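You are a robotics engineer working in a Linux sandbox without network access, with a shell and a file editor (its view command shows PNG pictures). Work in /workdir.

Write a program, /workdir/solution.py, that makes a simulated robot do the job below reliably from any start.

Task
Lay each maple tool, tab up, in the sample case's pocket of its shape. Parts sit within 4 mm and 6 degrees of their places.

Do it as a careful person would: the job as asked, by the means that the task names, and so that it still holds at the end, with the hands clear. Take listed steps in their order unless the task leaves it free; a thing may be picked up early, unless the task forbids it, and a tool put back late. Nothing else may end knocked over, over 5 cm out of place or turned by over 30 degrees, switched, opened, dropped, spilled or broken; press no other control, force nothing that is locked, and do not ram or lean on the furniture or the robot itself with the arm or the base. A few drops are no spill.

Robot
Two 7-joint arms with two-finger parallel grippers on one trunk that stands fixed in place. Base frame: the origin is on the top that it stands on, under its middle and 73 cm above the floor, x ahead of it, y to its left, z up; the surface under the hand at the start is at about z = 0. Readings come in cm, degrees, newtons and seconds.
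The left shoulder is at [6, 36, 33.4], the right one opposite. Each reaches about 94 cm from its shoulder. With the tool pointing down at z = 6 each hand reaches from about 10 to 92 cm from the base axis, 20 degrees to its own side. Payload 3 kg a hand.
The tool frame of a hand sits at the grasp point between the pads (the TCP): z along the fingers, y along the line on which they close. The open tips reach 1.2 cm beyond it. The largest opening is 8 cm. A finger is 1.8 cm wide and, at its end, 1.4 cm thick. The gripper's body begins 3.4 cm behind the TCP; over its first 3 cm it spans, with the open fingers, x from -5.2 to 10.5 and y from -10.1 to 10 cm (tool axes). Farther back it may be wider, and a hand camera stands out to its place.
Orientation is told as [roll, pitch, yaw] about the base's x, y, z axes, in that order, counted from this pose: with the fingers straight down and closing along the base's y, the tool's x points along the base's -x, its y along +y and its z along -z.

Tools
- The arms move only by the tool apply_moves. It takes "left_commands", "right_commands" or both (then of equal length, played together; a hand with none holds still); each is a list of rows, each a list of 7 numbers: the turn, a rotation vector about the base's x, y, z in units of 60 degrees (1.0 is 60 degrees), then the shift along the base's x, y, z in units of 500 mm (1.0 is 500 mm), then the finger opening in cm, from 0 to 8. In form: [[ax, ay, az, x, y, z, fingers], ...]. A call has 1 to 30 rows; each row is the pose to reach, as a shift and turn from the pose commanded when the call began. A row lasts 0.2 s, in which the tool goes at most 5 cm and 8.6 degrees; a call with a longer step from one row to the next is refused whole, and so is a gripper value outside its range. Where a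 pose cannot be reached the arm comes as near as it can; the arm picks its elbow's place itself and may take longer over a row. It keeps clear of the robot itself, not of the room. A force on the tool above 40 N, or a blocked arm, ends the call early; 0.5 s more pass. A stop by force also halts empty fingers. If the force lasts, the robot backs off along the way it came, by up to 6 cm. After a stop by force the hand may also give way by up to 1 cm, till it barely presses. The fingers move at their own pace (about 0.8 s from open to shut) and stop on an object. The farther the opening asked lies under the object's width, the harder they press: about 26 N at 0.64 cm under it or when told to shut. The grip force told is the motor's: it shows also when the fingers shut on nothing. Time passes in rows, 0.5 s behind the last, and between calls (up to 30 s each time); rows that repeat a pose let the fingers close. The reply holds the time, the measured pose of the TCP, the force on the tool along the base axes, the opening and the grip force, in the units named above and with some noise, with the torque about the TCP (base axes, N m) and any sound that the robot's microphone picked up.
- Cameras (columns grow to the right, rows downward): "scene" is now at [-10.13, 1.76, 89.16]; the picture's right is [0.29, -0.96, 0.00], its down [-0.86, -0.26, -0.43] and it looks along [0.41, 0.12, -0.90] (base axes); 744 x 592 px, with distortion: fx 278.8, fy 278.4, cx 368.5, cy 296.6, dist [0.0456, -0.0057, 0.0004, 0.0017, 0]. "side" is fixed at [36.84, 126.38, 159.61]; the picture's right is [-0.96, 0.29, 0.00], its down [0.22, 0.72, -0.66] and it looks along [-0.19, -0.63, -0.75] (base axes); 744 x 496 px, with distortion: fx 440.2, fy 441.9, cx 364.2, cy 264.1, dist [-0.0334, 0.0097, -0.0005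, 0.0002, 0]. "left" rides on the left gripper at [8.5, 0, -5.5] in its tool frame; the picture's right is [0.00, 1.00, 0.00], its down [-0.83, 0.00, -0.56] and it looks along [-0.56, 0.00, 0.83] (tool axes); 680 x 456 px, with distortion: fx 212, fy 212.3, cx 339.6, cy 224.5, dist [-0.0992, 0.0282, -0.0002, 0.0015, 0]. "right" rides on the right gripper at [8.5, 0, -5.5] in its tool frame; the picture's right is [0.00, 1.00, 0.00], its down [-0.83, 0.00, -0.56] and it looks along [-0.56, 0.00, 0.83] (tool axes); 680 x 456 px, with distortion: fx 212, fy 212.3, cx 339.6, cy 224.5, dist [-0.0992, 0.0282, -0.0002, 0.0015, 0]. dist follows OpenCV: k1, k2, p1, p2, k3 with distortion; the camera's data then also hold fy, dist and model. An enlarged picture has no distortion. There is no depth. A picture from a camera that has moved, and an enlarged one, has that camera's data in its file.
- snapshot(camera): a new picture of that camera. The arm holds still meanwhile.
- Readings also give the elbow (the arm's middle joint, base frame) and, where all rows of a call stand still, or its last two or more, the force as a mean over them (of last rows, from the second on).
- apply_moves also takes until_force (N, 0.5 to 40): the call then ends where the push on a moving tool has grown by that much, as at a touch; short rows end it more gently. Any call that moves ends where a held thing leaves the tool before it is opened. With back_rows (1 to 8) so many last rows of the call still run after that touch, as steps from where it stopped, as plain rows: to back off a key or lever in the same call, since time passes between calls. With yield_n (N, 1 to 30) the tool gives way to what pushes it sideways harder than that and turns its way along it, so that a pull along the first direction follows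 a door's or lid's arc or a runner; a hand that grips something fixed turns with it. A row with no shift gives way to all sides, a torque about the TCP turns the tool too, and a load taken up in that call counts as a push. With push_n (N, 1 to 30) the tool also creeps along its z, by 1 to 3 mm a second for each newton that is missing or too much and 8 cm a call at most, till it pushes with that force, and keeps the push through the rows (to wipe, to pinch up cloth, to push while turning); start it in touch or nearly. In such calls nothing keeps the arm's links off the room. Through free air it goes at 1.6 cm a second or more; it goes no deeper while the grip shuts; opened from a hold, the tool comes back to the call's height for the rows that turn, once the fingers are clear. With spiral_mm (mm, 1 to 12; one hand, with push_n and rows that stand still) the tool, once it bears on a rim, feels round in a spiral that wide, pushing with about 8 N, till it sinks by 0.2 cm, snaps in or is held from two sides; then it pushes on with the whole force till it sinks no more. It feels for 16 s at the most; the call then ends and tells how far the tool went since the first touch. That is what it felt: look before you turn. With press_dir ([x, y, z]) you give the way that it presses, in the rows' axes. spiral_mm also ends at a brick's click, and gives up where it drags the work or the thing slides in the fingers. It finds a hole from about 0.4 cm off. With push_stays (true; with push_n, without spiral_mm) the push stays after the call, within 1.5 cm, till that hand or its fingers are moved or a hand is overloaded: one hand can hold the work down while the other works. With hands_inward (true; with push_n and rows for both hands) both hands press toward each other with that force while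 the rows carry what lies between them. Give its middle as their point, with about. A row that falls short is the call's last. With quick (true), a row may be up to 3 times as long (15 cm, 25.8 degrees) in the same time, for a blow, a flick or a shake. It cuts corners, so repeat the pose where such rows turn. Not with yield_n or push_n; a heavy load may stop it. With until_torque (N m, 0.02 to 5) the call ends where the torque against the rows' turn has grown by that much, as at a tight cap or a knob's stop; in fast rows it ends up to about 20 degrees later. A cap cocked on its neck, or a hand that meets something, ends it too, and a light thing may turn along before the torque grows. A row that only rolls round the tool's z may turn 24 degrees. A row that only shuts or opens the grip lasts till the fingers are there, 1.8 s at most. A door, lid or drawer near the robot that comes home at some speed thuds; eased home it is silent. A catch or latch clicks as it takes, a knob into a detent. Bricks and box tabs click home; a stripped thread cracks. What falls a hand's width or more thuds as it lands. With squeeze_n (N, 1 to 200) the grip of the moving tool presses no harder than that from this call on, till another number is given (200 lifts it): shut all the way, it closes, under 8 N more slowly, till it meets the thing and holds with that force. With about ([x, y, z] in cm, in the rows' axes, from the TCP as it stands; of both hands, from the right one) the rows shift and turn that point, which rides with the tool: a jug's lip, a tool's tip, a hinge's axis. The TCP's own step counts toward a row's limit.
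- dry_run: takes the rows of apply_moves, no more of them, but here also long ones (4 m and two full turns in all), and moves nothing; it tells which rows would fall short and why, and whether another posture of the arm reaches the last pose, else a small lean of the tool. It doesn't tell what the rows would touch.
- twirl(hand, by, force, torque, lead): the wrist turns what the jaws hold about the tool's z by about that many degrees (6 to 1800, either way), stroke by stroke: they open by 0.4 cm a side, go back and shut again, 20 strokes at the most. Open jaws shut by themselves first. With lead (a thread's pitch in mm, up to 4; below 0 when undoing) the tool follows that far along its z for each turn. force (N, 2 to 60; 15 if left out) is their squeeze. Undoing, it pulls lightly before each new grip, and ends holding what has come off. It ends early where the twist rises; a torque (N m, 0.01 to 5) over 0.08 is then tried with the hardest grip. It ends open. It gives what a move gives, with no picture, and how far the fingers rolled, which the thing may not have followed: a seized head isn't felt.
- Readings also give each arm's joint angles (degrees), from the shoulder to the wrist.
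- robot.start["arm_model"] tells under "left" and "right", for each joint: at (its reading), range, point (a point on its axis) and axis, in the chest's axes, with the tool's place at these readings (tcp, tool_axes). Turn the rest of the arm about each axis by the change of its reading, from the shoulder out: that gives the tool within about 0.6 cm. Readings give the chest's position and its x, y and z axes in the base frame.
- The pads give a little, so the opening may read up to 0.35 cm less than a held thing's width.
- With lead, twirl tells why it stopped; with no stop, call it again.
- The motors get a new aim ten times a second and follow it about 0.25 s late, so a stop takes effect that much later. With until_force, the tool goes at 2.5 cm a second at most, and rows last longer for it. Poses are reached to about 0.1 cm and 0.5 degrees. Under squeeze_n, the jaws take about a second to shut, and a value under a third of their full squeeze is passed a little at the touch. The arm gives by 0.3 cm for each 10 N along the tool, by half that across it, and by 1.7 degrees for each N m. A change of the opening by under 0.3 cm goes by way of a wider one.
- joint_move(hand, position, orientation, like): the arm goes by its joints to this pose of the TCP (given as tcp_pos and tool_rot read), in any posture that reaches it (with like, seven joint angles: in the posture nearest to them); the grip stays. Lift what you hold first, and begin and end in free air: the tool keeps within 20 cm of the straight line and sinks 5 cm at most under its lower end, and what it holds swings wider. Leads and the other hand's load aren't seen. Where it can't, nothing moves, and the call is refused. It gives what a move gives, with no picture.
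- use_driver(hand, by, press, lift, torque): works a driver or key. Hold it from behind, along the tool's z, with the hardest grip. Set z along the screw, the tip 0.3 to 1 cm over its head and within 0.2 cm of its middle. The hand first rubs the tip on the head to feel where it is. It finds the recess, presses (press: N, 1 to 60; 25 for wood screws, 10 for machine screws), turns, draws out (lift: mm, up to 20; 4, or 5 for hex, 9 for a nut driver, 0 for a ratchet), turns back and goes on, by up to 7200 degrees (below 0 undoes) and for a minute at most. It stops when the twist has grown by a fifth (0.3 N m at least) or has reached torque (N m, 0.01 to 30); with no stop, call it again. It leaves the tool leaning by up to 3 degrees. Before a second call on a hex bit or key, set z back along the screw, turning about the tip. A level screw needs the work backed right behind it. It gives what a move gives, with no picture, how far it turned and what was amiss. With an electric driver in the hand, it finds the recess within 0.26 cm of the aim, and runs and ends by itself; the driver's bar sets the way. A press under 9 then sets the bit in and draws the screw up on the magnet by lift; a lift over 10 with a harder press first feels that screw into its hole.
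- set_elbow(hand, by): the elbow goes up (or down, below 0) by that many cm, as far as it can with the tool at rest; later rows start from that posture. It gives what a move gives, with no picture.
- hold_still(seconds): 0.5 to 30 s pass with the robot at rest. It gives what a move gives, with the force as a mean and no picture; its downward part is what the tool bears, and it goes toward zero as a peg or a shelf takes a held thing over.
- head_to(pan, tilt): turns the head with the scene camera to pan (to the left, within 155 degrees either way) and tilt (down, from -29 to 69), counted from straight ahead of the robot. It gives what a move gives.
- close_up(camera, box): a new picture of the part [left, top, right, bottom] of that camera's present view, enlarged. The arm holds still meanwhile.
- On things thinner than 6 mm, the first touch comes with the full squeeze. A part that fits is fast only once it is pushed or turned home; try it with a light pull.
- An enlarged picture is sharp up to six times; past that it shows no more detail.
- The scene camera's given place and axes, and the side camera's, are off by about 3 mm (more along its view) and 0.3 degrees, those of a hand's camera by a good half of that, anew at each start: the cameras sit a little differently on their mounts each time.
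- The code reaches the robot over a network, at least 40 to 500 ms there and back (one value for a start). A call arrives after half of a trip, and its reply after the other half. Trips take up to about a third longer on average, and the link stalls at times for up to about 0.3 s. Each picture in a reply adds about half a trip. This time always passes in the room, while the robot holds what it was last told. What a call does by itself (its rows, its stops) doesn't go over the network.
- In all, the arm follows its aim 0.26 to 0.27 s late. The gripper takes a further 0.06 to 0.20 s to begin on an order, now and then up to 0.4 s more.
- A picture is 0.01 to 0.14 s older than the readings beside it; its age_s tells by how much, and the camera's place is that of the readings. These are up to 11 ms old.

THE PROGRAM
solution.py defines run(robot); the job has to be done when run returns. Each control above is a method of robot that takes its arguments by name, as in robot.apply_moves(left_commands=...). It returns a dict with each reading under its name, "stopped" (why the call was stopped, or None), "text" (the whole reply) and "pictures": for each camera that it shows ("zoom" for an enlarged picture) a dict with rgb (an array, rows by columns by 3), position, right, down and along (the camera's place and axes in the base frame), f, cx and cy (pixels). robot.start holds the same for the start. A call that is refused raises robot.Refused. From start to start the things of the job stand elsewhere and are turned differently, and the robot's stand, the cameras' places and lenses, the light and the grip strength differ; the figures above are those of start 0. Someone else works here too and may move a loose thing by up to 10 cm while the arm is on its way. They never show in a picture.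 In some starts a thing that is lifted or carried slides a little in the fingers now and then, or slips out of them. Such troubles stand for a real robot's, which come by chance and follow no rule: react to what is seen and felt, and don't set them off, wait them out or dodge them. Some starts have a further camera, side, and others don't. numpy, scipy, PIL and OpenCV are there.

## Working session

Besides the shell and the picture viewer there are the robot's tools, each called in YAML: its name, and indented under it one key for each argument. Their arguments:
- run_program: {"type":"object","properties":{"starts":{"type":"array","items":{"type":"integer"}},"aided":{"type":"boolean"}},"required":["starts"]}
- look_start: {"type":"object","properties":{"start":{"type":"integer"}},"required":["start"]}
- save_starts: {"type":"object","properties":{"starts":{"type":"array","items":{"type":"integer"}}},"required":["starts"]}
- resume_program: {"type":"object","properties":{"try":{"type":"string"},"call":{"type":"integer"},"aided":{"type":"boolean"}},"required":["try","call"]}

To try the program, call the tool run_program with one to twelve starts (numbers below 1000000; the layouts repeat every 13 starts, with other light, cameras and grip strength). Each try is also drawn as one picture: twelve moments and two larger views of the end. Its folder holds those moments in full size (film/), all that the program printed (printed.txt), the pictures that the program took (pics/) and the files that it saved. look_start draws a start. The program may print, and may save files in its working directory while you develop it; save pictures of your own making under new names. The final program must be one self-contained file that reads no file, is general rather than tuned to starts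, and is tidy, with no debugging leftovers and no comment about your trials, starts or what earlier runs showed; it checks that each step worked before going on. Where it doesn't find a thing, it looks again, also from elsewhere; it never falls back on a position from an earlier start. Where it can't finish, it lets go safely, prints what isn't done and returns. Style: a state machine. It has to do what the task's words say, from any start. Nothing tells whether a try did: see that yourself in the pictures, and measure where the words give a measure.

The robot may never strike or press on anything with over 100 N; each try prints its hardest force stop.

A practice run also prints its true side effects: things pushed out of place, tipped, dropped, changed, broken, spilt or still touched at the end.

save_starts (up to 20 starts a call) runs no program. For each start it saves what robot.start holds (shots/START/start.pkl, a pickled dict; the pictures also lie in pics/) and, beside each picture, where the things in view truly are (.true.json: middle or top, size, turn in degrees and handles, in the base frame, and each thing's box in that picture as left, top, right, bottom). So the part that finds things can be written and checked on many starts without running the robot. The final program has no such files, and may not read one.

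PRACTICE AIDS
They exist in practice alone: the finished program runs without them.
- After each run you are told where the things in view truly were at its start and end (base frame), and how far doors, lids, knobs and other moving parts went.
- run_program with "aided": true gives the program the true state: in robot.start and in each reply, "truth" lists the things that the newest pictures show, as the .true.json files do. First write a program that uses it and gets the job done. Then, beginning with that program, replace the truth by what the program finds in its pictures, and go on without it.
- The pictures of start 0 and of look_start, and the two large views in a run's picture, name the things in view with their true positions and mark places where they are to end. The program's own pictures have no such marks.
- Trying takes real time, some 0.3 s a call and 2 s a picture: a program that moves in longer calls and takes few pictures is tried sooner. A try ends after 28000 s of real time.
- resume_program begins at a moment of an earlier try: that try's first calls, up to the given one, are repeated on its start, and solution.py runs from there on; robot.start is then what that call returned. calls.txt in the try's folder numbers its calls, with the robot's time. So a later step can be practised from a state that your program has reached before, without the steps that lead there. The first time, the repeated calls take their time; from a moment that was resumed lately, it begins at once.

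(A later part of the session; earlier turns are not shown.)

```bash
cd /workdir && ls && wc -l src/*.py && cat src/00_head.py src/10_shapes.py
```

```text
dev
pics
runs
shots
solution.py
src
src_014
start0
v
   118 src/00_head.py
   163 src/10_shapes.py
   283 src/20_arm.py
   384 src/30_vision.py
   158 src/40_robot.py
    28 src/45_look.py
   378 src/50_plan.py
    78 src/55_scene.py
   124 src/58_observer.py
   358 src/60_job.py
  2072 total
"""Lay each maple tool, tab up, in the sample case's pocket of its shape.

Units are cm, degrees and newtons; poses are 4 x 4 matrices in the robot's base frame.
"""
import copy
import itertools
from contextlib import suppress
from dataclasses import dataclass, replace

import cv2
import numpy as np
from scipy.ndimage import gaussian_filter, map_coordinates
from scipy.spatial import cKDTree
from scipy.spatial.transform import Rotation

HANDS = ("left", "right")
UP = np.array([0.0, 0.0, 1.0])


# ---------------------------------------------------------------- geometry

def shift(x=0.0, y=0.0, z=0.0):
    """The pose shifted by this much; arrays give a stack of poses."""
    steps = np.stack(np.broadcast_arrays(x, y, z), -1)
    pose = np.tile(np.eye(4), steps.shape[:-1] + (1, 1))
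    pose[..., :3, 3] = steps
    return pose


def turn(x=0.0, y=0.0, z=0.0):
    """The pose turned by this rotation vector; arrays give a stack of poses."""
    spins = np.stack(np.broadcast_arrays(x, y, z), -1)
    pose = np.tile(np.eye(4), spins.shape[:-1] + (1, 1))
    pose[..., :3, :3] = Rotation.from_rotvec(spins, degrees=True).as_matrix()
    return pose


def inverse(pose):
    return np.linalg.inv(pose)


def place(pose, points):
    """The points of a frame, seen from where its pose is given; a stack of poses gives a stack of point sets."""
    offsets = pose[:, None, :3, 3] if pose.ndim == 3 else pose[:3, 3]
    return np.asarray(points, float) @ pose[..., :3, :3].swapaxes(-1, -2) + offsets


def unit(vectors):
    return vectors / np.maximum(np.linalg.norm(vectors, axis=-1, keepdims=True), 1e-9)


def rotation_vectors(matrices):
    """Rotation vectors in radians for a stack of rotation matrices."""
    axes = (matrices - matrices.transpose(0, 2, 1))[:, [2, 0, 1], [1, 2, 0]]
    angles = np.arctan2(np.linalg.norm(axes, axis=1), np.trace(matrices, axis1=1, axis2=2) - 1)
    return np.where(angles[:, None] > 3.14159, UP, unit(axes)) * angles[:, None]


def difference(start, end):
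    """Shift and rotation vector, along the base's axes, that lead from one pose to another."""
    spin = Rotation.from_matrix(end[:3, :3] @ start[:3, :3].T).as_rotvec(degrees=True)
    return end[:3, 3] - start[:3, 3], spin


def apart(a, b):
    """Distance and angle between two poses."""
    return tuple(float(np.linalg.norm(part)) for part in difference(a, b))


def nudged(pose, step, spin=(0, 0, 0)):
    """The pose shifted, and turned about its own origin, along the base's axes."""
    result = turn(*spin) @ pose
    result[:3, 3] = pose[:3, 3] + step
    return result


def between(start, end, count):
    """Evenly spaced poses after `start`, up to `end`."""
    step, spin = difference(start, end)
    return [nudged(start, step * t, spin * t) for t in np.arange(1, count + 1) / count]


def heading(pose):
    return float(np.degrees(np.arctan2(pose[1, 0], pose[0, 0])))


def slant(pose):
    """Angle between the pose's z axis and the vertical."""
    return float(np.degrees(np.arccos(np.clip(pose[2, 2], -1, 1))))


FINGERS_DOWN = turn(y=180)


class Box:
    """An obstacle: the space between two corners given in the frame `pose`. A `brown` one can pass for wood."""

    def __init__(self, pose, low, high, brown=False):
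        low, high = np.array(low, float), np.array(high, float)
        self.brown = brown
        self.pose = pose @ shift(*(low + high) / 2)
        self.half = (high - low) / 2
        self.extent = np.abs(self.pose[:3, :3]) @ self.half

    def local(self, points):
        return (points - self.pose[:3, 3]) @ self.pose[:3, :3]

    def distance(self, points):
        beyond = np.abs(self.local(points)) - self.half
        return np.linalg.norm(np.maximum(beyond, 0), axis=-1) + np.minimum(beyond.max(-1), 0)

    def hides(self, eye, points):
        """Which of the points the box hides from the eye."""
        origin = self.local(eye)
        rays = self.local(points) - origin + 1e-9
        a, b = (-self.half - origin) / rays, (self.half - origin) / rays
        enter, leave = np.minimum(a, b).max(-1), np.maximum(a, b).min(-1)
        return (enter < leave) & (enter < 1) & (leave > 0)


# ---------------------------------------------------------------- the tools and the case

BODY_HEIGHT, TAB_TOP, TAB_THICKNESS = 1.5, 3.5, 0.8
FOAM_TOP, POCKET_FLOOR, POCKET_PLAY = 5.75, 4.62, 0.18
POCKET_DEPTH = FOAM_TOP - POCKET_FLOOR
EDGE_SPACING = 0.2


def arc(x, y, radius, first, last, pieces=None):
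    pieces = pieces or int(abs(last - first) / 25) + 1
    angles = np.radians(np.linspace(first, last, pieces + 1))
    return list(zip(x + radius * np.cos(angles), y + radius * np.sin(angles)))


def ring(x, radius, pieces=16):
    return arc(x, 0, radius, 0, 360, pieces)[:-1]


def mirrored(half):
    """The whole outline for the half on the positive side of the x axis."""
    return half + [(x, -y) for x, y in half[::-1] if abs(y) > 1e-6]


def along_outline(loop, spacing):
    """Evenly spaced points on a closed outline, and its direction at each."""
    points, directions = [], []
    for a, b in zip(loop, np.roll(loop, -1, 0)):
        count = max(round(np.linalg.norm(b - a) / spacing), 1)
        points += [a + (b - a) * (k + 0.5) / count for k in range(count)]
        directions += [unit(b - a)] * count
    return np.array(points), np.array(directions)


class Shape:
    """A tool: a flat body with an upright tab along its x axis. Its frame is under the middle of the body.

    Given in mm: its pocket's place in the case, its tab's middle and length, its outline (anticlockwise), its holes."""

    def __init__(self, name, pocket, tab, outline, holes=(), reversible=False):
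        self.name = name
        self.seats = [shift(*np.divide(pocket, 10), POCKET_FLOOR) @ turn(z=spin) for spin in (0, 180)[:1 + reversible]]
        self.outline = np.array(outline) / 10
        self.tab = np.array([tab[0] / 10, tab[1] / 10, (BODY_HEIGHT + TAB_TOP) / 2])
        self.tab_size = np.array([tab[2] / 10, TAB_THICKNESS, TAB_TOP - BODY_HEIGHT])
        self.radius = float(np.linalg.norm(self.outline, axis=1).max())
        self.corners, self.faces, self.walls = np.zeros((0, 3)), [], np.zeros((0, 4), int)
        self.edge_points, self.edge_directions = np.zeros((0, 3)), np.zeros((0, 3))
        self.add_prism([self.outline] + [np.array(hole) / 10 for hole in holes], (0.03, BODY_HEIGHT - 0.03))
        tab_outline = self.tab[:2] + np.array([(1, 1), (-1, 1), (-1, -1), (1, -1)]) * self.tab_size[:2] / 2
        self.add_prism([tab_outline], (BODY_HEIGHT, TAB_TOP - 0.03))
        self.spheres = np.array([(*point, 0.75, 0.7) for point in along_outline(self.outline, 0.1)[0][::14]])

    def pocket_rim(self):
        """Points on the rim of its pocket, and the rim's direction there, in the case's frame."""
        points, directions = along_outline(self.outline, EDGE_SPACING)
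        rim = points + POCKET_PLAY * directions[:, ::-1] * [1, -1]
        foam = rim + 0.2 * directions[:, ::-1] * [1, -1]
        clear = np.linalg.norm(foam[:, None] - points, axis=2).min(1) > POCKET_PLAY + 0.18
        return np.c_[np.insert(rim + self.seats[0][:2, 3], 2, FOAM_TOP, 1), np.insert(directions, 2, 0, 1)][clear]

    def boxes(self, pose, margin=0.0):
        spans = [(np.r_[self.outline.min(0), 0], np.r_[self.outline.max(0), BODY_HEIGHT]),
                 (self.tab - self.tab_size / 2, self.tab + self.tab_size / 2)]
        return [Box(pose, low - margin, high + margin, brown=True) for low, high in spans]

    def sunk(self):
        """What shows of the tool when it lies in its pocket."""
        shape, outline = copy.deepcopy(self), cKDTree(along_outline(self.outline, 0.02)[0])
        for points in (shape.corners, shape.edge_points):
            outer = outline.query(points[:, :2])[0] < 0.03
            points[outer, 2] = np.maximum(points[outer, 2], POCKET_DEPTH - 0.35)
        return shape

    def add_prism(self, loops, heights):
        faces = [[], []]
        for loop in loops:
            points, directions = along_outline(loop, EDGE_SPACING)
            for face, height in zip(faces, heights):
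                face.append(len(self.corners) + np.arange(len(loop)))
                self.corners = np.vstack([self.corners, np.insert(loop, 2, height, 1)])
                self.add_edges(np.insert(points, 2, height, 1), np.insert(directions, 2, 0, 1))
            low, high = faces[0][-1], faces[1][-1]
            self.walls = np.vstack([self.walls, np.c_[low, np.roll(low, 1), np.roll(high, 1), high]])
            sides = unit(np.roll(loop, -1, 0) - loop)
            sharp = loop[(sides * np.roll(sides, 1, 0)).sum(1) < 0.75]
            uprights = np.array([(*corner, z) for corner in sharp for z in np.arange(heights[0] + 0.2, heights[1], 0.3)])
            self.add_edges(uprights.reshape(-1, 3), np.tile(UP, (len(uprights), 1)))
        self.faces += faces

    def add_edges(self, points, directions):
        self.edge_points = np.vstack([self.edge_points, points])
        self.edge_directions = np.vstack([self.edge_directions, directions])


SHAPES = [
    Shape("stubby driver", (-98.2, 50.9), (-26, 0, 39.5), mirrored(
        [(65, 3.7), (56.5, 5.5), (44, 3.6), (2.5, 3.6)] + arc(-4.5, 5.5, 6.5, 10, 90) + arc(-57.5, 4.5, 7.5, 90, 180))),
    Shape("mallet", (89.9, 83.7), (12, 0, 39.5), mirrored(
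        arc(63, 23, 4, 0, 90, 2) + arc(39, 23, 4, 90, 180, 2) + [(35, 7)] + arc(-63, 3, 4, 90, 180, 2))),
    Shape("open spanner", (-82.8, 92.8), (0, 0, 39.5), mirrored(
        [(58.5, 0), (62, 6), (76, 6.2)] + arc(63.3, 0, 14.3, 40, 150) + arc(-59.7, 0, 18.7, 22.5, 140)
        + [(-76, 8.8), (-57.5, 8.5), (-52.3, 0)])),
    Shape("ring spanner", (-99.1, 10.9), (0, 0, 39.5), mirrored(
        arc(51, 0, 11.5, 0, 148) + arc(-47, 0, 15.4, 23, 180)), [ring(-47, 9, 6), ring(51, 6.5, 6)]),
    Shape("pliers", (100, 19.8), (6, 0, 31), mirrored(
        [(63, 2.8), (31.5, 12.3), (15.8, 14.1), (0, 10.4), (-39.5, 21.4), (-63, 21), (-63, 12.2), (-42, 11.3),
         (-17, 0)])),
    Shape("tape measure", (0.3, 30), (-3.6, 0, 26),
          arc(-4.5, 0, 21, 10, 265) + [(25.4, -21), (25.4, -16), (16.8, -15.5)]),
    Shape("magnifier", (-110.1, -39), (14.5, 0, 32.5), mirrored(
        arc(47, 3, 4, 0, 90, 2) + arc(-28, 0, 23, 18, 180)), [ring(-28, 16.5)]),
    Shape("plumb bob", (-3.5, -15.1), (-5.5, 0, 29), mirrored(
        [(36.4, 1.2), (10.4, 9.6), (-23, 9.6), (-26.5, 5.5), (-36.3, 4.7)])),
    Shape("clamp", (4.9, -60.9), (-7, 18.5, 35),
          arc(12.5, 16.5, 8.5, 0, 90) + arc(-26.5, 16.5, 8.5, 90, 180) + arc(-27, -15, 8, 180, 270)
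          + [(-24, -23), (-24, 11.5), (9.5, 11.5), (9.5, -11), (-5, -11), (-5, -17), (9.5, -17), (10, -23),
             (16.5, -22.2), (20.5, -17), (29, -17), (29, -25), (35, -25), (35, -3.5), (29, -3.5), (29, -11),
             (21.3, -11)]),
    Shape("dusting brush", (105, -22.2), (-23, 0, 30), mirrored(
        [(55, 10.3), (33.5, 8.2), (18.4, 8.2), (8, 4.3), (-31.4, 6), (-55, 4.1)])),
    Shape("pocket level", (88.9, -89), (0, 0, 30), mirrored([(38, 10), (-38, 10)]),
          [ring(-27.5, 5.5, 12), ring(27.5, 5.5, 12)], reversible=True),
    Shape("angle key", (-105.3, -86.8), (1.7, 10, 34),
          [(41.4, 5), (31.5, 15.1)] + arc(-36.2, 9.9, 5.2, 90, 270, 6) + [(27.5, 4.7), (31, 1)]
          + arc(36.2, -9.9, 5.2, 180, 360, 6)),
    Shape("try square", (107.9, -70), (13, 17, 39.5), [(50, 27), (-50, 27), (-50, 7), (31, 7), (31, -27), (50, -27)]),
]


# The case's frame is on the table under its middle: x runs along the hinge to the right, y toward the hinge.
CASE_HALF, CASE_HEIGHT, CASE_RIM = np.array([18.0, 13.1]), 6.4, 1.0
LID_HINGE = shift(0, 13.5, 6.5) @ turn(x=-12)
TABLE_LOW, TABLE_HIGH = np.array([-68.0, -40.0]), np.array([68.0, 45.0])

# The leaflet's frame is on the table under the middle of its board's lower edge, with y pointing away from the reader.
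LEAFLET_BOARD, LEAFLET_HALF_WIDTH, LEAFLET_LENGTH, LEAFLET_DEPTH = turn(x=-29.5), 21.0, 30.5, 19.3


def case_boxes(case):
    """The foam, the latch, the four walls, the lid and its handle."""
    (x, y), rim = CASE_HALF, CASE_RIM
    base = [([-x, -y, 0], [x, y, FOAM_TOP]), ([-3, -y - 3.2, 0], [3, -y, 5.8]),
            ([-x, -y, 0], [x, rim - y, CASE_HEIGHT]), ([-x, y - rim, 0], [x, y + 1, CASE_HEIGHT]),
            ([-x, -y, 0], [rim - x, y, CASE_HEIGHT]), ([x - rim, -y, 0], [x, y, CASE_HEIGHT])]
    lid = [([-x, 0, 0], [x, 4.4, 26.8]), ([-5.8, 4.4, 11.6], [5.8, 8.2, 14.2])]
    return [Box(case, *span) for span in base] + [Box(case @ LID_HINGE, *span, brown=True) for span in lid]


def leaflet_boxes(leaflet):
    """The board, the foot and the wedge between them."""
    half, board = LEAFLET_HALF_WIDTH, leaflet @ LEAFLET_BOARD
    return [Box(board, [-half, -0.1, 0], [half, 0.6, LEAFLET_LENGTH], brown=True),
            Box(leaflet, [-half, 0, 0], [half, LEAFLET_DEPTH, 0.6]),
            Box(board, [-14, 0, 0], [14, 7, 28]), Box(leaflet, [-14, 8, 0], [14, LEAFLET_DEPTH, 13])]


def leaflet_rim():
    """Points on the rim of the leaflet's board, and the rim's direction there."""
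    half, length = LEAFLET_HALF_WIDTH, LEAFLET_LENGTH
    outline = along_outline(np.array([(-half, 0.2), (-half, length), (half, length), (half, 0.2)]), 0.4)
    return np.hstack([place(LEAFLET_BOARD, np.insert(part, 1, 0, 1)) for part in outline])
```

```bash
cd /workdir && cat src/20_arm.py src/40_robot.py
```

```text
# ---------------------------------------------------------------- the arms

JOINT_LOW = np.array([-164.0, -99, -164, 6, -164, -33, -209])
JOINT_HIGH = np.array([164.0, 99, 164, 174, 164, 179, 119])
JOINT_SIGN = np.array([1.0, 1, 1, -1, 1, -1, 1])
JOINT_ZERO = np.array([0.0, 0, 0, 0, 0, 180, 45])
POSTURE_SEEDS = [(0, -20), (0, 30), (-30, 30), (30, 30), (-40, -20), (40, -20), (-75, 30), (75, 30)]
LINKS = [turn(x=twist) @ shift(length, 0, rise) for length, rise, twist in
         [(0, 33.3, 0), (0, 0, -90), (0, 31.6, 90), (8.25, 0, 90), (-8.25, 38.4, -90), (0, 0, 90), (8.8, 0, 90)]]
FLANGE_TO_TCP = shift(z=20.7) @ turn(z=135)
CAMERA_MOUNT = shift(8.5, 0, -5.5) @ turn(y=-34.2) @ turn(z=90)

# Spheres that cover the robot: x, y, z and radius in the frame of each link, of the hand and of the base.
LINK_SPHERES = [
    [(0, 0, 4, 6.5), (0, 0, 10, 6.3)],
    [(0, -7.5, 0, 6), (0, -3, 0, 6), (0, -3, -6, 6), (0, 0, -12, 6), (0, 0, -17, 6)],
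    [(0, 0, 3, 6), (0, 0, 7.5, 6), (0, -6, 3, 6), (0, -12, 0, 6), (0, -17, 0, 6)],
    [(0, 0, -10, 6), (2, 1, -5, 5.5), (8, 6, 0, 5.5), (8, 2, 0, 5.5)],
    [(-8, 9.5, 0, 6), (-6, 5, 1, 5.8), (0, 0, 2, 5.5), (0, 0, 6, 5.5)],
    [(0, 0, -23, 6), (0, 4, -18, 5), (0, 7.5, -14, 3.6), (0, 8.5, -10, 3.5), (0, 9, -6, 3.7), (0, 7.5, 0, 5.5),
     (0, 5, 0, 5.5)],
    [(0, 0, 0, 5), (5, 0, 0, 5), (8.5, -1, 0, 5), (8.5, 3.5, 0, 5.2)],
    [(0, 0, 7, 4.9)]]
HAND_SPHERES = (
    [(0, y, z, 2.15) for y in np.linspace(-8.1, 8.1, 9) for z in (-5.4, -8.8)]
    + [(0, y, -7.1, 2.1) for y in (-8.1, 8.1)]
    + [(0, y, -7.0, r) for y, r in ((-5, 2.7), (-2, 3.2), (2, 3.2), (5, 2.7))]
    + [(0, y, -12.3, 2.5) for y in (-8, -5, 5, 8)]
    + [(-3.9, y, z, 1.6) for y in (-0.7, 0.7) for z in (-5.4, -7.0)])
CAMERA_SPHERES = [(4, 0, -8.5, 1.2), (6.2, 0, -7.6, 1.2), (9.1, 0, -6.4, 2.3)]
FINGER_SPHERES = [(-0.3, 0.7, 0.55, 0.72), (0.3, 0.7, 0.55, 0.72), (0, 0.9, -0.3, 0.9), (0, 1.4, -1.4, 1.0),
                  (0, 1.7, -2.6, 1.15)]
STAND_SPHERES = np.array(
    [(0, 0, 2.5, 5), (-15, 0, 90, 9)] + [(-1 - 0.2 * rise, 0, 10 + rise, 3.0) for rise in range(0, 74, 4)]
    + [(x, side * 36 + y, z, r) for side in (-1, 1)
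       for x, y, z, r in ((-1, 0, 5, 8), (2, 5, 1, 4.6), (2, -5, 1, 4.6), (-5, 3, 2, 4.8), (-5, -3, 2, 4.8))])
MAST_BRACKET = Box(np.eye(4), [-8, -2.8, 4], [7.2, 2.8, 10.6])


def hand_spheres(opening, margin=0.5, camera=True):
    """Spheres that cover the hand, in its tool frame, with a margin round all but the fingers.

    An array of openings gives a stack of such sets."""
    body = np.array(HAND_SPHERES + (CAMERA_SPHERES if camera else [])) + [0, 0, 0, margin]
    shut = np.vstack([body, FINGER_SPHERES, np.multiply(FINGER_SPHERES, [1, -1, 1, 1])])
    sides = np.r_[np.zeros(len(body)), np.repeat([1, -1], len(FINGER_SPHERES))]
    return shut + np.multiply.outer(opening, np.outer(sides, [0, 0.5, 0, 0]))


HAND_COUNT = len(hand_spheres(0))


def placed_spheres(pose, spheres):
    return np.c_[place(pose, spheres[:, :3]), spheres[:, 3]]


def radii_of(spheres):
    return np.atleast_2d(spheres[..., 3])[0]


class Arm:
    """Kinematics of one arm; joint angles come as rows of seven. The left arm mirrors the right one."""

    def __init__(self, hand):
        self.hand = hand
        self.mirror = -1.0 if hand == "left" else 1.0
        self.base = np.diag([1, self.mirror, 1, 1]) @ shift(6, -36, 0.1)
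        self.sphere_link = np.array([link for link, group in enumerate(LINK_SPHERES) for _ in group])
        self.link_spheres = np.array([sphere for group in LINK_SPHERES for sphere in group], float)

    def frames(self, joints):
        """Frames of the base, the seven links and the tool, for each row of joint angles."""
        angles = np.radians(np.atleast_2d(joints) * JOINT_SIGN + JOINT_ZERO)
        spins = np.tile(np.eye(4), angles.shape + (1, 1))
        spins[..., 0, 0] = spins[..., 1, 1] = np.cos(angles)
        spins[..., 1, 0] = np.sin(angles)
        spins[..., 0, 1] = -np.sin(angles)
        frames = np.empty((len(angles), 9, 4, 4))
        frames[:, 0] = self.base
        for i, link in enumerate(LINKS):
            frames[:, i + 1] = frames[:, i] @ link @ spins[:, i]
        frames[:, 8] = frames[:, 7] @ FLANGE_TO_TCP
        frames[:, 8, :3, 1] *= self.mirror
        return frames

    def tcp(self, joints):
        return self.frames(joints)[0, 8]

    def spheres(self, joints, carried):
        """Centres and radii of the links' spheres, followed by the spheres carried in the tool frame."""
        frames = self.frames(joints)
        own = frames[:, self.sphere_link]
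        links = (own[..., :3, :3] @ self.link_spheres[:, :3, None])[..., 0] + own[..., :3, 3]
        centres = np.concatenate([links, place(frames[:, 8], carried[..., :3])], 1)
        return centres, np.r_[self.link_spheres[:, 3], radii_of(carried)]

    def cover(self, joints, carried):
        """The spheres that cover the arm in one posture."""
        centres, radii = self.spheres(joints, carried)
        return np.c_[centres[0], radii]

    def solve(self, joints, goals, rounds, spare=0.0):
        """Least-motion inverse kinematics, as the robot does it. Gives the joints and which goals were met."""
        joints = np.array(joints, float)
        goals = np.broadcast_to(goals, (len(joints), 4, 4))
        free, met = np.ones_like(joints), np.zeros(len(joints), bool)
        for _ in range(rounds):
            rows = np.flatnonzero(~met)
            if not len(rows):
                break
            frames = self.frames(joints[rows])
            tool = frames[:, 8]
            error = np.c_[(goals[rows, :3, 3] - tool[:, :3, 3]) / 30,
                          rotation_vectors(goals[rows, :3, :3] @ tool[:, :3, :3].transpose(0, 2, 1))]
            met[rows] = np.linalg.norm(error, axis=1) < 1e-3
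            axes = frames[:, 1:8, :3, 2] * (JOINT_SIGN * self.mirror)[:, None]
            levers = np.cross(axes, tool[:, None, :3, 3] - frames[:, 1:8, :3, 3]) / 30
            columns = np.concatenate([levers, axes], 2) * free[rows, :, None]
            normal = columns.transpose(0, 2, 1) @ columns + 1e-3 * np.eye(6)
            step = np.degrees(columns @ np.linalg.solve(normal, error[..., None]))[..., 0]
            wanted = joints[rows] + step * np.minimum(1, 20 / (np.abs(step).max(1, keepdims=True) + 1e-9))
            joints[rows] = np.clip(wanted, JOINT_LOW + spare, JOINT_HIGH - spare)
            free[rows] = wanted == joints[rows]
        return joints, met

    def postures(self, goals, rng=None):
        """Different sets of joint angles that put the tool at the goals, and the index of each one's goal.

        With `rng`, contorted ones are among them."""
        seeds, owners = [], []
        for index, local in enumerate(inverse(self.base) @ goals):
            bearing = np.degrees(np.arctan2(local[1, 3], local[0, 3]))
            roll = (bearing - heading(local) + 180 + 225) % 360 - 225
            for (swing, bend), wrap in itertools.product(POSTURE_SEEDS, (0, -360, 360)):
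                if -260 < roll + wrap < 170:
                    seeds.append([bearing - swing, bend, swing, 130, 0, 60, roll + wrap])
                    owners.append(index)
        seeds, owners = np.reshape(seeds, (-1, 7)), np.array(owners, int)
        if rng:
            seeds = seeds + rng.normal(size=seeds.shape) * [20, 40, 40, 20, 60, 30, 60]
        seeds = np.clip(seeds, JOINT_LOW + 8, JOINT_HIGH - 8)
        joints, met = self.solve(seeds, goals[owners], 30, spare=4.0)
        return joints[met], owners[met]

    def follow(self, joints, poses):
        """Joint angles along a tool path for each first posture, and which of these paths can be followed."""
        trail, good = [np.atleast_2d(joints)], True
        for pose in poses:
            reached, met = self.solve(trail[-1], pose, 6)
            inside = np.minimum(reached - JOINT_LOW, JOINT_HIGH - reached).min(1) > 1.5
            good = good & met & inside & (np.abs(reached - trail[-1]).max(1) < 15)
            trail.append(reached)
        return np.stack(trail, 1), good


ARMS = {hand: Arm(hand) for hand in HANDS}
PARKED = np.array([-80.0, -15, 0, 125, 0, 70, 0])


def other(hand):
    return HANDS[1 - HANDS.index(hand)]


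def least_gaps(centres, radii, others, horizon=6.0):
    """For each row of spheres, the least distance between their surfaces and those of the others."""
    low, high = centres.min((0, 1), initial=np.inf), centres.max((0, 1), initial=-np.inf)
    beyond = np.maximum(np.maximum(low - others[:, :3], others[:, :3] - high), 0)
    others = others[np.linalg.norm(beyond, axis=1) < others[:, 3] + radii.max() + horizon]
    squares = (centres ** 2).sum(-1)[..., None] - 2 * centres @ others[:, :3].T + (others[:, :3] ** 2).sum(-1)
    return (np.sqrt(np.maximum(squares, 0)) - radii[:, None] - others[:, 3]).min((1, 2), initial=horizon)


class Space:
    """The free space of one arm among boxes and the rest of the robot."""

    LINK_MARGIN = 1.0
    STAND_MARGIN = 0.7
    ARM_MARGIN = 4.0  # the robot keeps its arms this far from each other and from themselves
    HORIZON = 5.0

    def __init__(self, hand, boxes, other_joints=PARKED):
        self.arm, self.boxes = ARMS[hand], [*boxes, MAST_BRACKET]
        self.fellow = ARMS[other(hand)].cover(other_joints, hand_spheres(8)) + [0, 0, 0, 1.2]
        self.column = placed_spheres(self.arm.base, np.array(LINK_SPHERES[0]))

    def room_clearance(self, centres, radii):
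        """For each row of spheres, the least distance to the table and the boxes."""
        nearest = np.minimum(centres[..., 2] - radii, self.HORIZON)
        low, high = (centres - radii[:, None]).min(1), (centres + radii[:, None]).max(1)
        for box in self.boxes:
            middle, reach = box.pose[:3, 3], box.extent + self.HORIZON
            rows = ((low < middle + reach) & (high > middle - reach)).all(1)
            if rows.any():
                near = rows[:, None] & (centres[..., 2] - radii < middle[2] + reach[2])
                nearest[near] = np.minimum(nearest[near], box.distance(centres[near]) - radii[near.nonzero()[1]])
        return nearest.min(1)

    def robot_clearance(self, centres, radii, margins):
        """For each row of spheres, the least distance to the stand, the other arm and this arm's own column."""
        arms = least_gaps(centres, radii + margins, np.vstack([self.fellow, self.column]))
        return np.minimum(arms, least_gaps(centres, radii + self.STAND_MARGIN, STAND_SPHERES))

    def hand_clearance(self, poses, hand):
        """Clearance of the hand alone at these poses."""
        centres, radii = place(poses, hand[..., :3]), radii_of(hand)
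        return np.minimum(self.room_clearance(centres, radii), self.robot_clearance(centres, radii, self.ARM_MARGIN))

    def clearance(self, joints, carried):
        """Clearance of the whole arm for each row of joint angles. `carried` covers the hand, then any load."""
        centres, radii = self.arm.spheres(joints, carried)
        link = np.r_[self.arm.sphere_link, 8 + (np.arange(carried.shape[-2]) >= HAND_COUNT)]
        margins = np.where(link < 9, self.ARM_MARGIN, self.STAND_MARGIN)
        moving, lower, outer, inner = link >= 2, link >= 3, link >= 5, (link == 1) | (link == 2)
        room = self.room_clearance(centres[:, moving], (radii + self.LINK_MARGIN * (link < 7))[moving])
        robot = self.robot_clearance(centres[:, lower], radii[lower], margins[lower])
        a, b = centres[:, outer], centres[:, inner]
        squares = (a ** 2).sum(-1)[:, :, None] - 2 * a @ b.transpose(0, 2, 1) + (b ** 2).sum(-1)[:, None]
        own = (np.sqrt(np.maximum(squares, 0)) - (radii + margins)[outer][:, None] - radii[inner]).min((1, 2))
        return np.minimum(room, np.minimum(robot, own))

    def room_along(self, joints, poses, carried):
        """The arm's clearance at each pose of a tool path that begins in this posture; below zero if out of reach."""
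        trails, good = self.arm.follow(joints, poses)
        return self.clearance(trails[0, 1:], carried) if good[0] else np.full(len(poses), -self.HORIZON)

    def route(self, start, goal, carried, rng, margin=2.5, effort=400):
        """Postures joined by free straight lines in joint space, or None."""
        ends = np.array([start, goal])
        end_margins = np.minimum(self.clearance(ends, carried) - 0.3, margin)

        def free_share(a, b):
            line = np.linspace(a, b, int(np.abs(b - a).max() / 2.5) + 2)
            away = np.abs(line[:, None] - ends).max(-1)
            needed = np.minimum((end_margins + 0.06 * np.maximum(away - 4, 0)).min(1), margin)
            blocked = self.clearance(line, carried) < needed
            return (blocked.argmax() - 1) / (len(line) - 1) if blocked.any() else 1.0

        def grow(tree, aim):
            nodes, parents = tree
            index = int(np.linalg.norm((np.array(nodes) - aim) * ROUTE_WEIGHTS, axis=1).argmin())
            share = free_share(nodes[index], aim)
            if share > 0:
                nodes.append(nodes[index] + (aim - nodes[index]) * (1 if share == 1 else 0.8 * share))
                parents.append(index)
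            return share

        def branch(tree):
            index, nodes = len(tree[0]) - 1, []
            while index is not None:
                nodes.append(tree[0][index])
                index = tree[1][index]
            return nodes

        if free_share(*ends) == 1:
            return list(ends)
        trees = [([end], [None]) for end in ends]
        for attempt in range(effort):
            this, that = trees[attempt % 2], trees[1 - attempt % 2]
            middle = ends[0] + (ends[1] - ends[0]) * rng.random() if attempt % 4 < 2 else ends[attempt % 2]
            aim = middle + rng.normal(size=7) * min(12 + attempt / 4, 45)
            if grow(this, np.clip(aim, JOINT_LOW + 4, JOINT_HIGH - 4)) > 0 and grow(that, this[0][-1]) == 1:
                return shortened(branch(trees[0])[::-1] + branch(trees[1])[1:], free_share, rng)
        return None


ROUTE_WEIGHTS = np.array([1.0, 1.2, 0.8, 1.0, 0.5, 0.6, 0.3])


def shortened(path, free_share, rng):
    """The path with its detours cut and needless corners left out."""
    for _ in range(24):
        if len(path) > 2:
            i, j = sorted(rng.choice(len(path) - 1, 2, replace=False))
            a, b = (path[k] + (path[k + 1] - path[k]) * rng.random() for k in (i, j))
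            if free_share(a, b) == 1:
                path = path[:i + 1] + [a, b] + path[j + 1:]
    kept, i = [path[0]], 0
    while i < len(path) - 1:
        i = next(j for j in range(len(path) - 1, i, -1) if j == i + 1 or free_share(path[i], path[j]) == 1)
        kept.append(path[i])
    return kept


# ---------------------------------------------------------------- driving the robot

class Setback(Exception):
    """A step did not work."""


class NoWay(Setback):
    """An arm stands in free air, but finds no way to where it should go."""


def rows_between(start, poses, stride):
    """The poses, with more of them in between so that no row is longer than the stride allows."""
    rows = []
    for a, b in zip([start] + list(poses), poses):
        distance, angle = apart(a, b)
        rows += between(a, b, int(max(distance / stride, angle / (2.4 * stride))) + 1)
    return rows


class Robot:
    """The robot's controls in terms of poses, and its latest readings."""

    def __init__(self, link):
        self.link, self.reading = link, dict(link.start)
        self.jaws = {hand: 8.0 for hand in HANDS}
        self.mounts = {hand: inverse(self.tcp(hand)) @ Camera(link.start["pictures"][hand]).pose for hand in HANDS}
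        self.mounts["scene"] = np.eye(4)
        self.rng = np.random.default_rng(0)

    def call(self, control, **arguments):
        try:
            reply = getattr(self.link, control)(**arguments)
        except self.link.Refused as refusal:
            raise Setback(f"{control} was refused: {refusal}") from refusal
        self.reading.update(reply)
        return reply

    def joints(self, hand):
        return np.array(self.reading[f"{hand}_joint angles"], float)

    def tcp(self, hand):
        pose = shift(*self.reading[f"{hand}_tcp_pos"])
        pose[:3, :3] = Rotation.from_euler("xyz", self.reading[f"{hand}_tool_rot"], degrees=True).as_matrix()
        return pose @ FINGERS_DOWN

    def width(self, hand):
        return self.reading[f"{hand}_gripper_width"]

    def force(self, hand):
        return np.array(self.reading[f"{hand}_force"], float)

    def space(self, hand, boxes):
        return Space(hand, boxes, self.joints(other(hand)))

    def rows(self, hand, poses):
        """The command for these poses. Its turns run on without a jump past half a revolution."""
        rows, spin = [], np.zeros(3)
        for pose in poses:
            step, short = difference(self.tcp(hand), pose)
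            spin = min(short, short - 360 * unit(short), key=lambda way: np.linalg.norm(way - spin))
            rows.append(np.r_[spin / 60, step / 50, self.jaws[hand]].tolist())
        return {f"{hand}_commands": rows}

    def glide(self, hand, poses, stride=3.0, **guards):
        """Move the hand through the poses. Gives the reason if it was stopped."""
        rows = rows_between(self.tcp(hand), poses, stride)
        for part in np.array_split(rows, len(rows) // 31 + 1):
            stopped = self.call("apply_moves", **self.rows(hand, part), **guards)["stopped"]
            if stopped:
                return stopped
        return None

    def move(self, hand, poses, stride=3.0, **guards):
        """Move the hand through poses that should be free."""
        stopped = self.glide(hand, poses, stride, **guards)
        if stopped:
            raise Setback(f"the {hand} hand was stopped: {stopped}")
        distance, angle = apart(self.tcp(hand), poses[-1])
        if distance > 0.8 or angle > 3:
            raise Setback(f"the {hand} hand fell short by {distance:.1f} cm and {angle:.0f} degrees")

    def rehearse(self, hand, poses):
        """Make sure that the robot itself finds these poses in reach."""
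        verdict = self.call("dry_run", **self.rows(hand, poses))["text"]
        if "fall short" in verdict:
            raise Setback(verdict)

    def settle(self, hand, pose, point):
        """Bring the hand to a pose nearby, so that what it holds at `point` is within a hair of its place."""
        for share in (1, 0.8, 0.6, 0.6):
            step, spin = difference(self.tcp(hand) @ shift(*point), pose @ shift(*point))
            if np.linalg.norm(step[:2]) < 0.05 and abs(step[2]) < 0.2 and np.abs(spin).max() < 0.5:
                break
            step, spin = difference(self.tcp(hand), pose)
            self.move(hand, [nudged(self.tcp(hand), share * step, share * spin)], stride=1.5)

    def set_jaws(self, hand, opening):
        self.jaws[hand] = float(np.clip(opening, 0, 8))
        self.call("apply_moves", **self.rows(hand, [self.tcp(hand)] * 2))

    def travel(self, hand, goal, boxes, carried):
        """Take the arm to a posture along a free route."""
        arm = ARMS[hand]
        for _ in range(4):
            route = self.space(hand, boxes).route(self.joints(hand), goal, carried, self.rng)
            if route is not None and self.follow_route(hand, route):
                return
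        raise NoWay(f"the {hand} arm found no way to {arm.tcp(goal)[:3, 3].round()}")

    def follow_route(self, hand, route):
        """Go through the postures. Tells whether the arm kept to them."""
        arm = ARMS[hand]
        for a, b in zip(route, route[1:]):
            for joints in np.linspace(a, b, int(np.abs((b - a) * ROUTE_WEIGHTS).max() / 50) + 2)[1:]:
                pose = arm.tcp(joints)
                angles = Rotation.from_matrix((pose @ FINGERS_DOWN)[:3, :3]).as_euler("xyz", degrees=True)
                try:
                    reply = self.call("joint_move", hand=hand, position=pose[:3, 3].tolist(),
                                      orientation=angles.tolist(), like=joints.tolist())
                except Setback:
                    return False
                if reply["stopped"]:
                    raise Setback(f"the {hand} arm was stopped: {reply['stopped']}")
                frames = arm.frames([joints, self.joints(hand)])
                if np.linalg.norm(frames[0, :, :3, 3] - frames[1, :, :3, 3], axis=1).max() > 4:
                    return False
        return True

    def in_the_way(self, camera):
        """Spheres over those parts of the robot that can block this camera."""
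        parts = [STAND_SPHERES[STAND_SPHERES[:, 2] < 80]]
        for hand in HANDS:
            spheres = hand_spheres(self.width(hand), margin=0.1, camera=hand != camera)
            parts += [ARMS[hand].cover(self.joints(hand), spheres[:0]), placed_spheres(self.tcp(hand), spheres)]
        return np.vstack(parts)

    def view(self, camera, picture, boxes):
        carrier = self.tcp(camera) if camera in HANDS else Camera(picture).pose
        return View(picture, carrier, self.mounts[camera], boxes, self.in_the_way(camera))

    def snapshot(self, camera, boxes):
        return self.view(camera, self.call("snapshot", camera=camera)["pictures"][camera], boxes)

    def close_up(self, camera, lens, points, boxes):
        """An enlarged picture round these points; `lens` is the camera as it stands."""
        pixels = lens.project(points)
        middle = (pixels.min(0) + pixels.max(0)) / 2
        half = lens.size * np.clip((np.ptp(pixels, axis=0) / lens.size).max() / 2, 1 / 12, 1 / 2)
        middle = np.clip(middle, half, lens.size - half)
        reply = self.call("close_up", camera=camera, box=np.r_[middle - half, middle + half].astype(int).tolist())
        return self.view(camera, reply["pictures"]["zoom"], boxes)

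    def lens(self, hand, tcp=None):
        """The hand's camera, with the hand as it stands or at this pose."""
        tcp = self.tcp(hand) if tcp is None else tcp
        return Camera(self.link.start["pictures"][hand], tcp @ self.mounts[hand])
```

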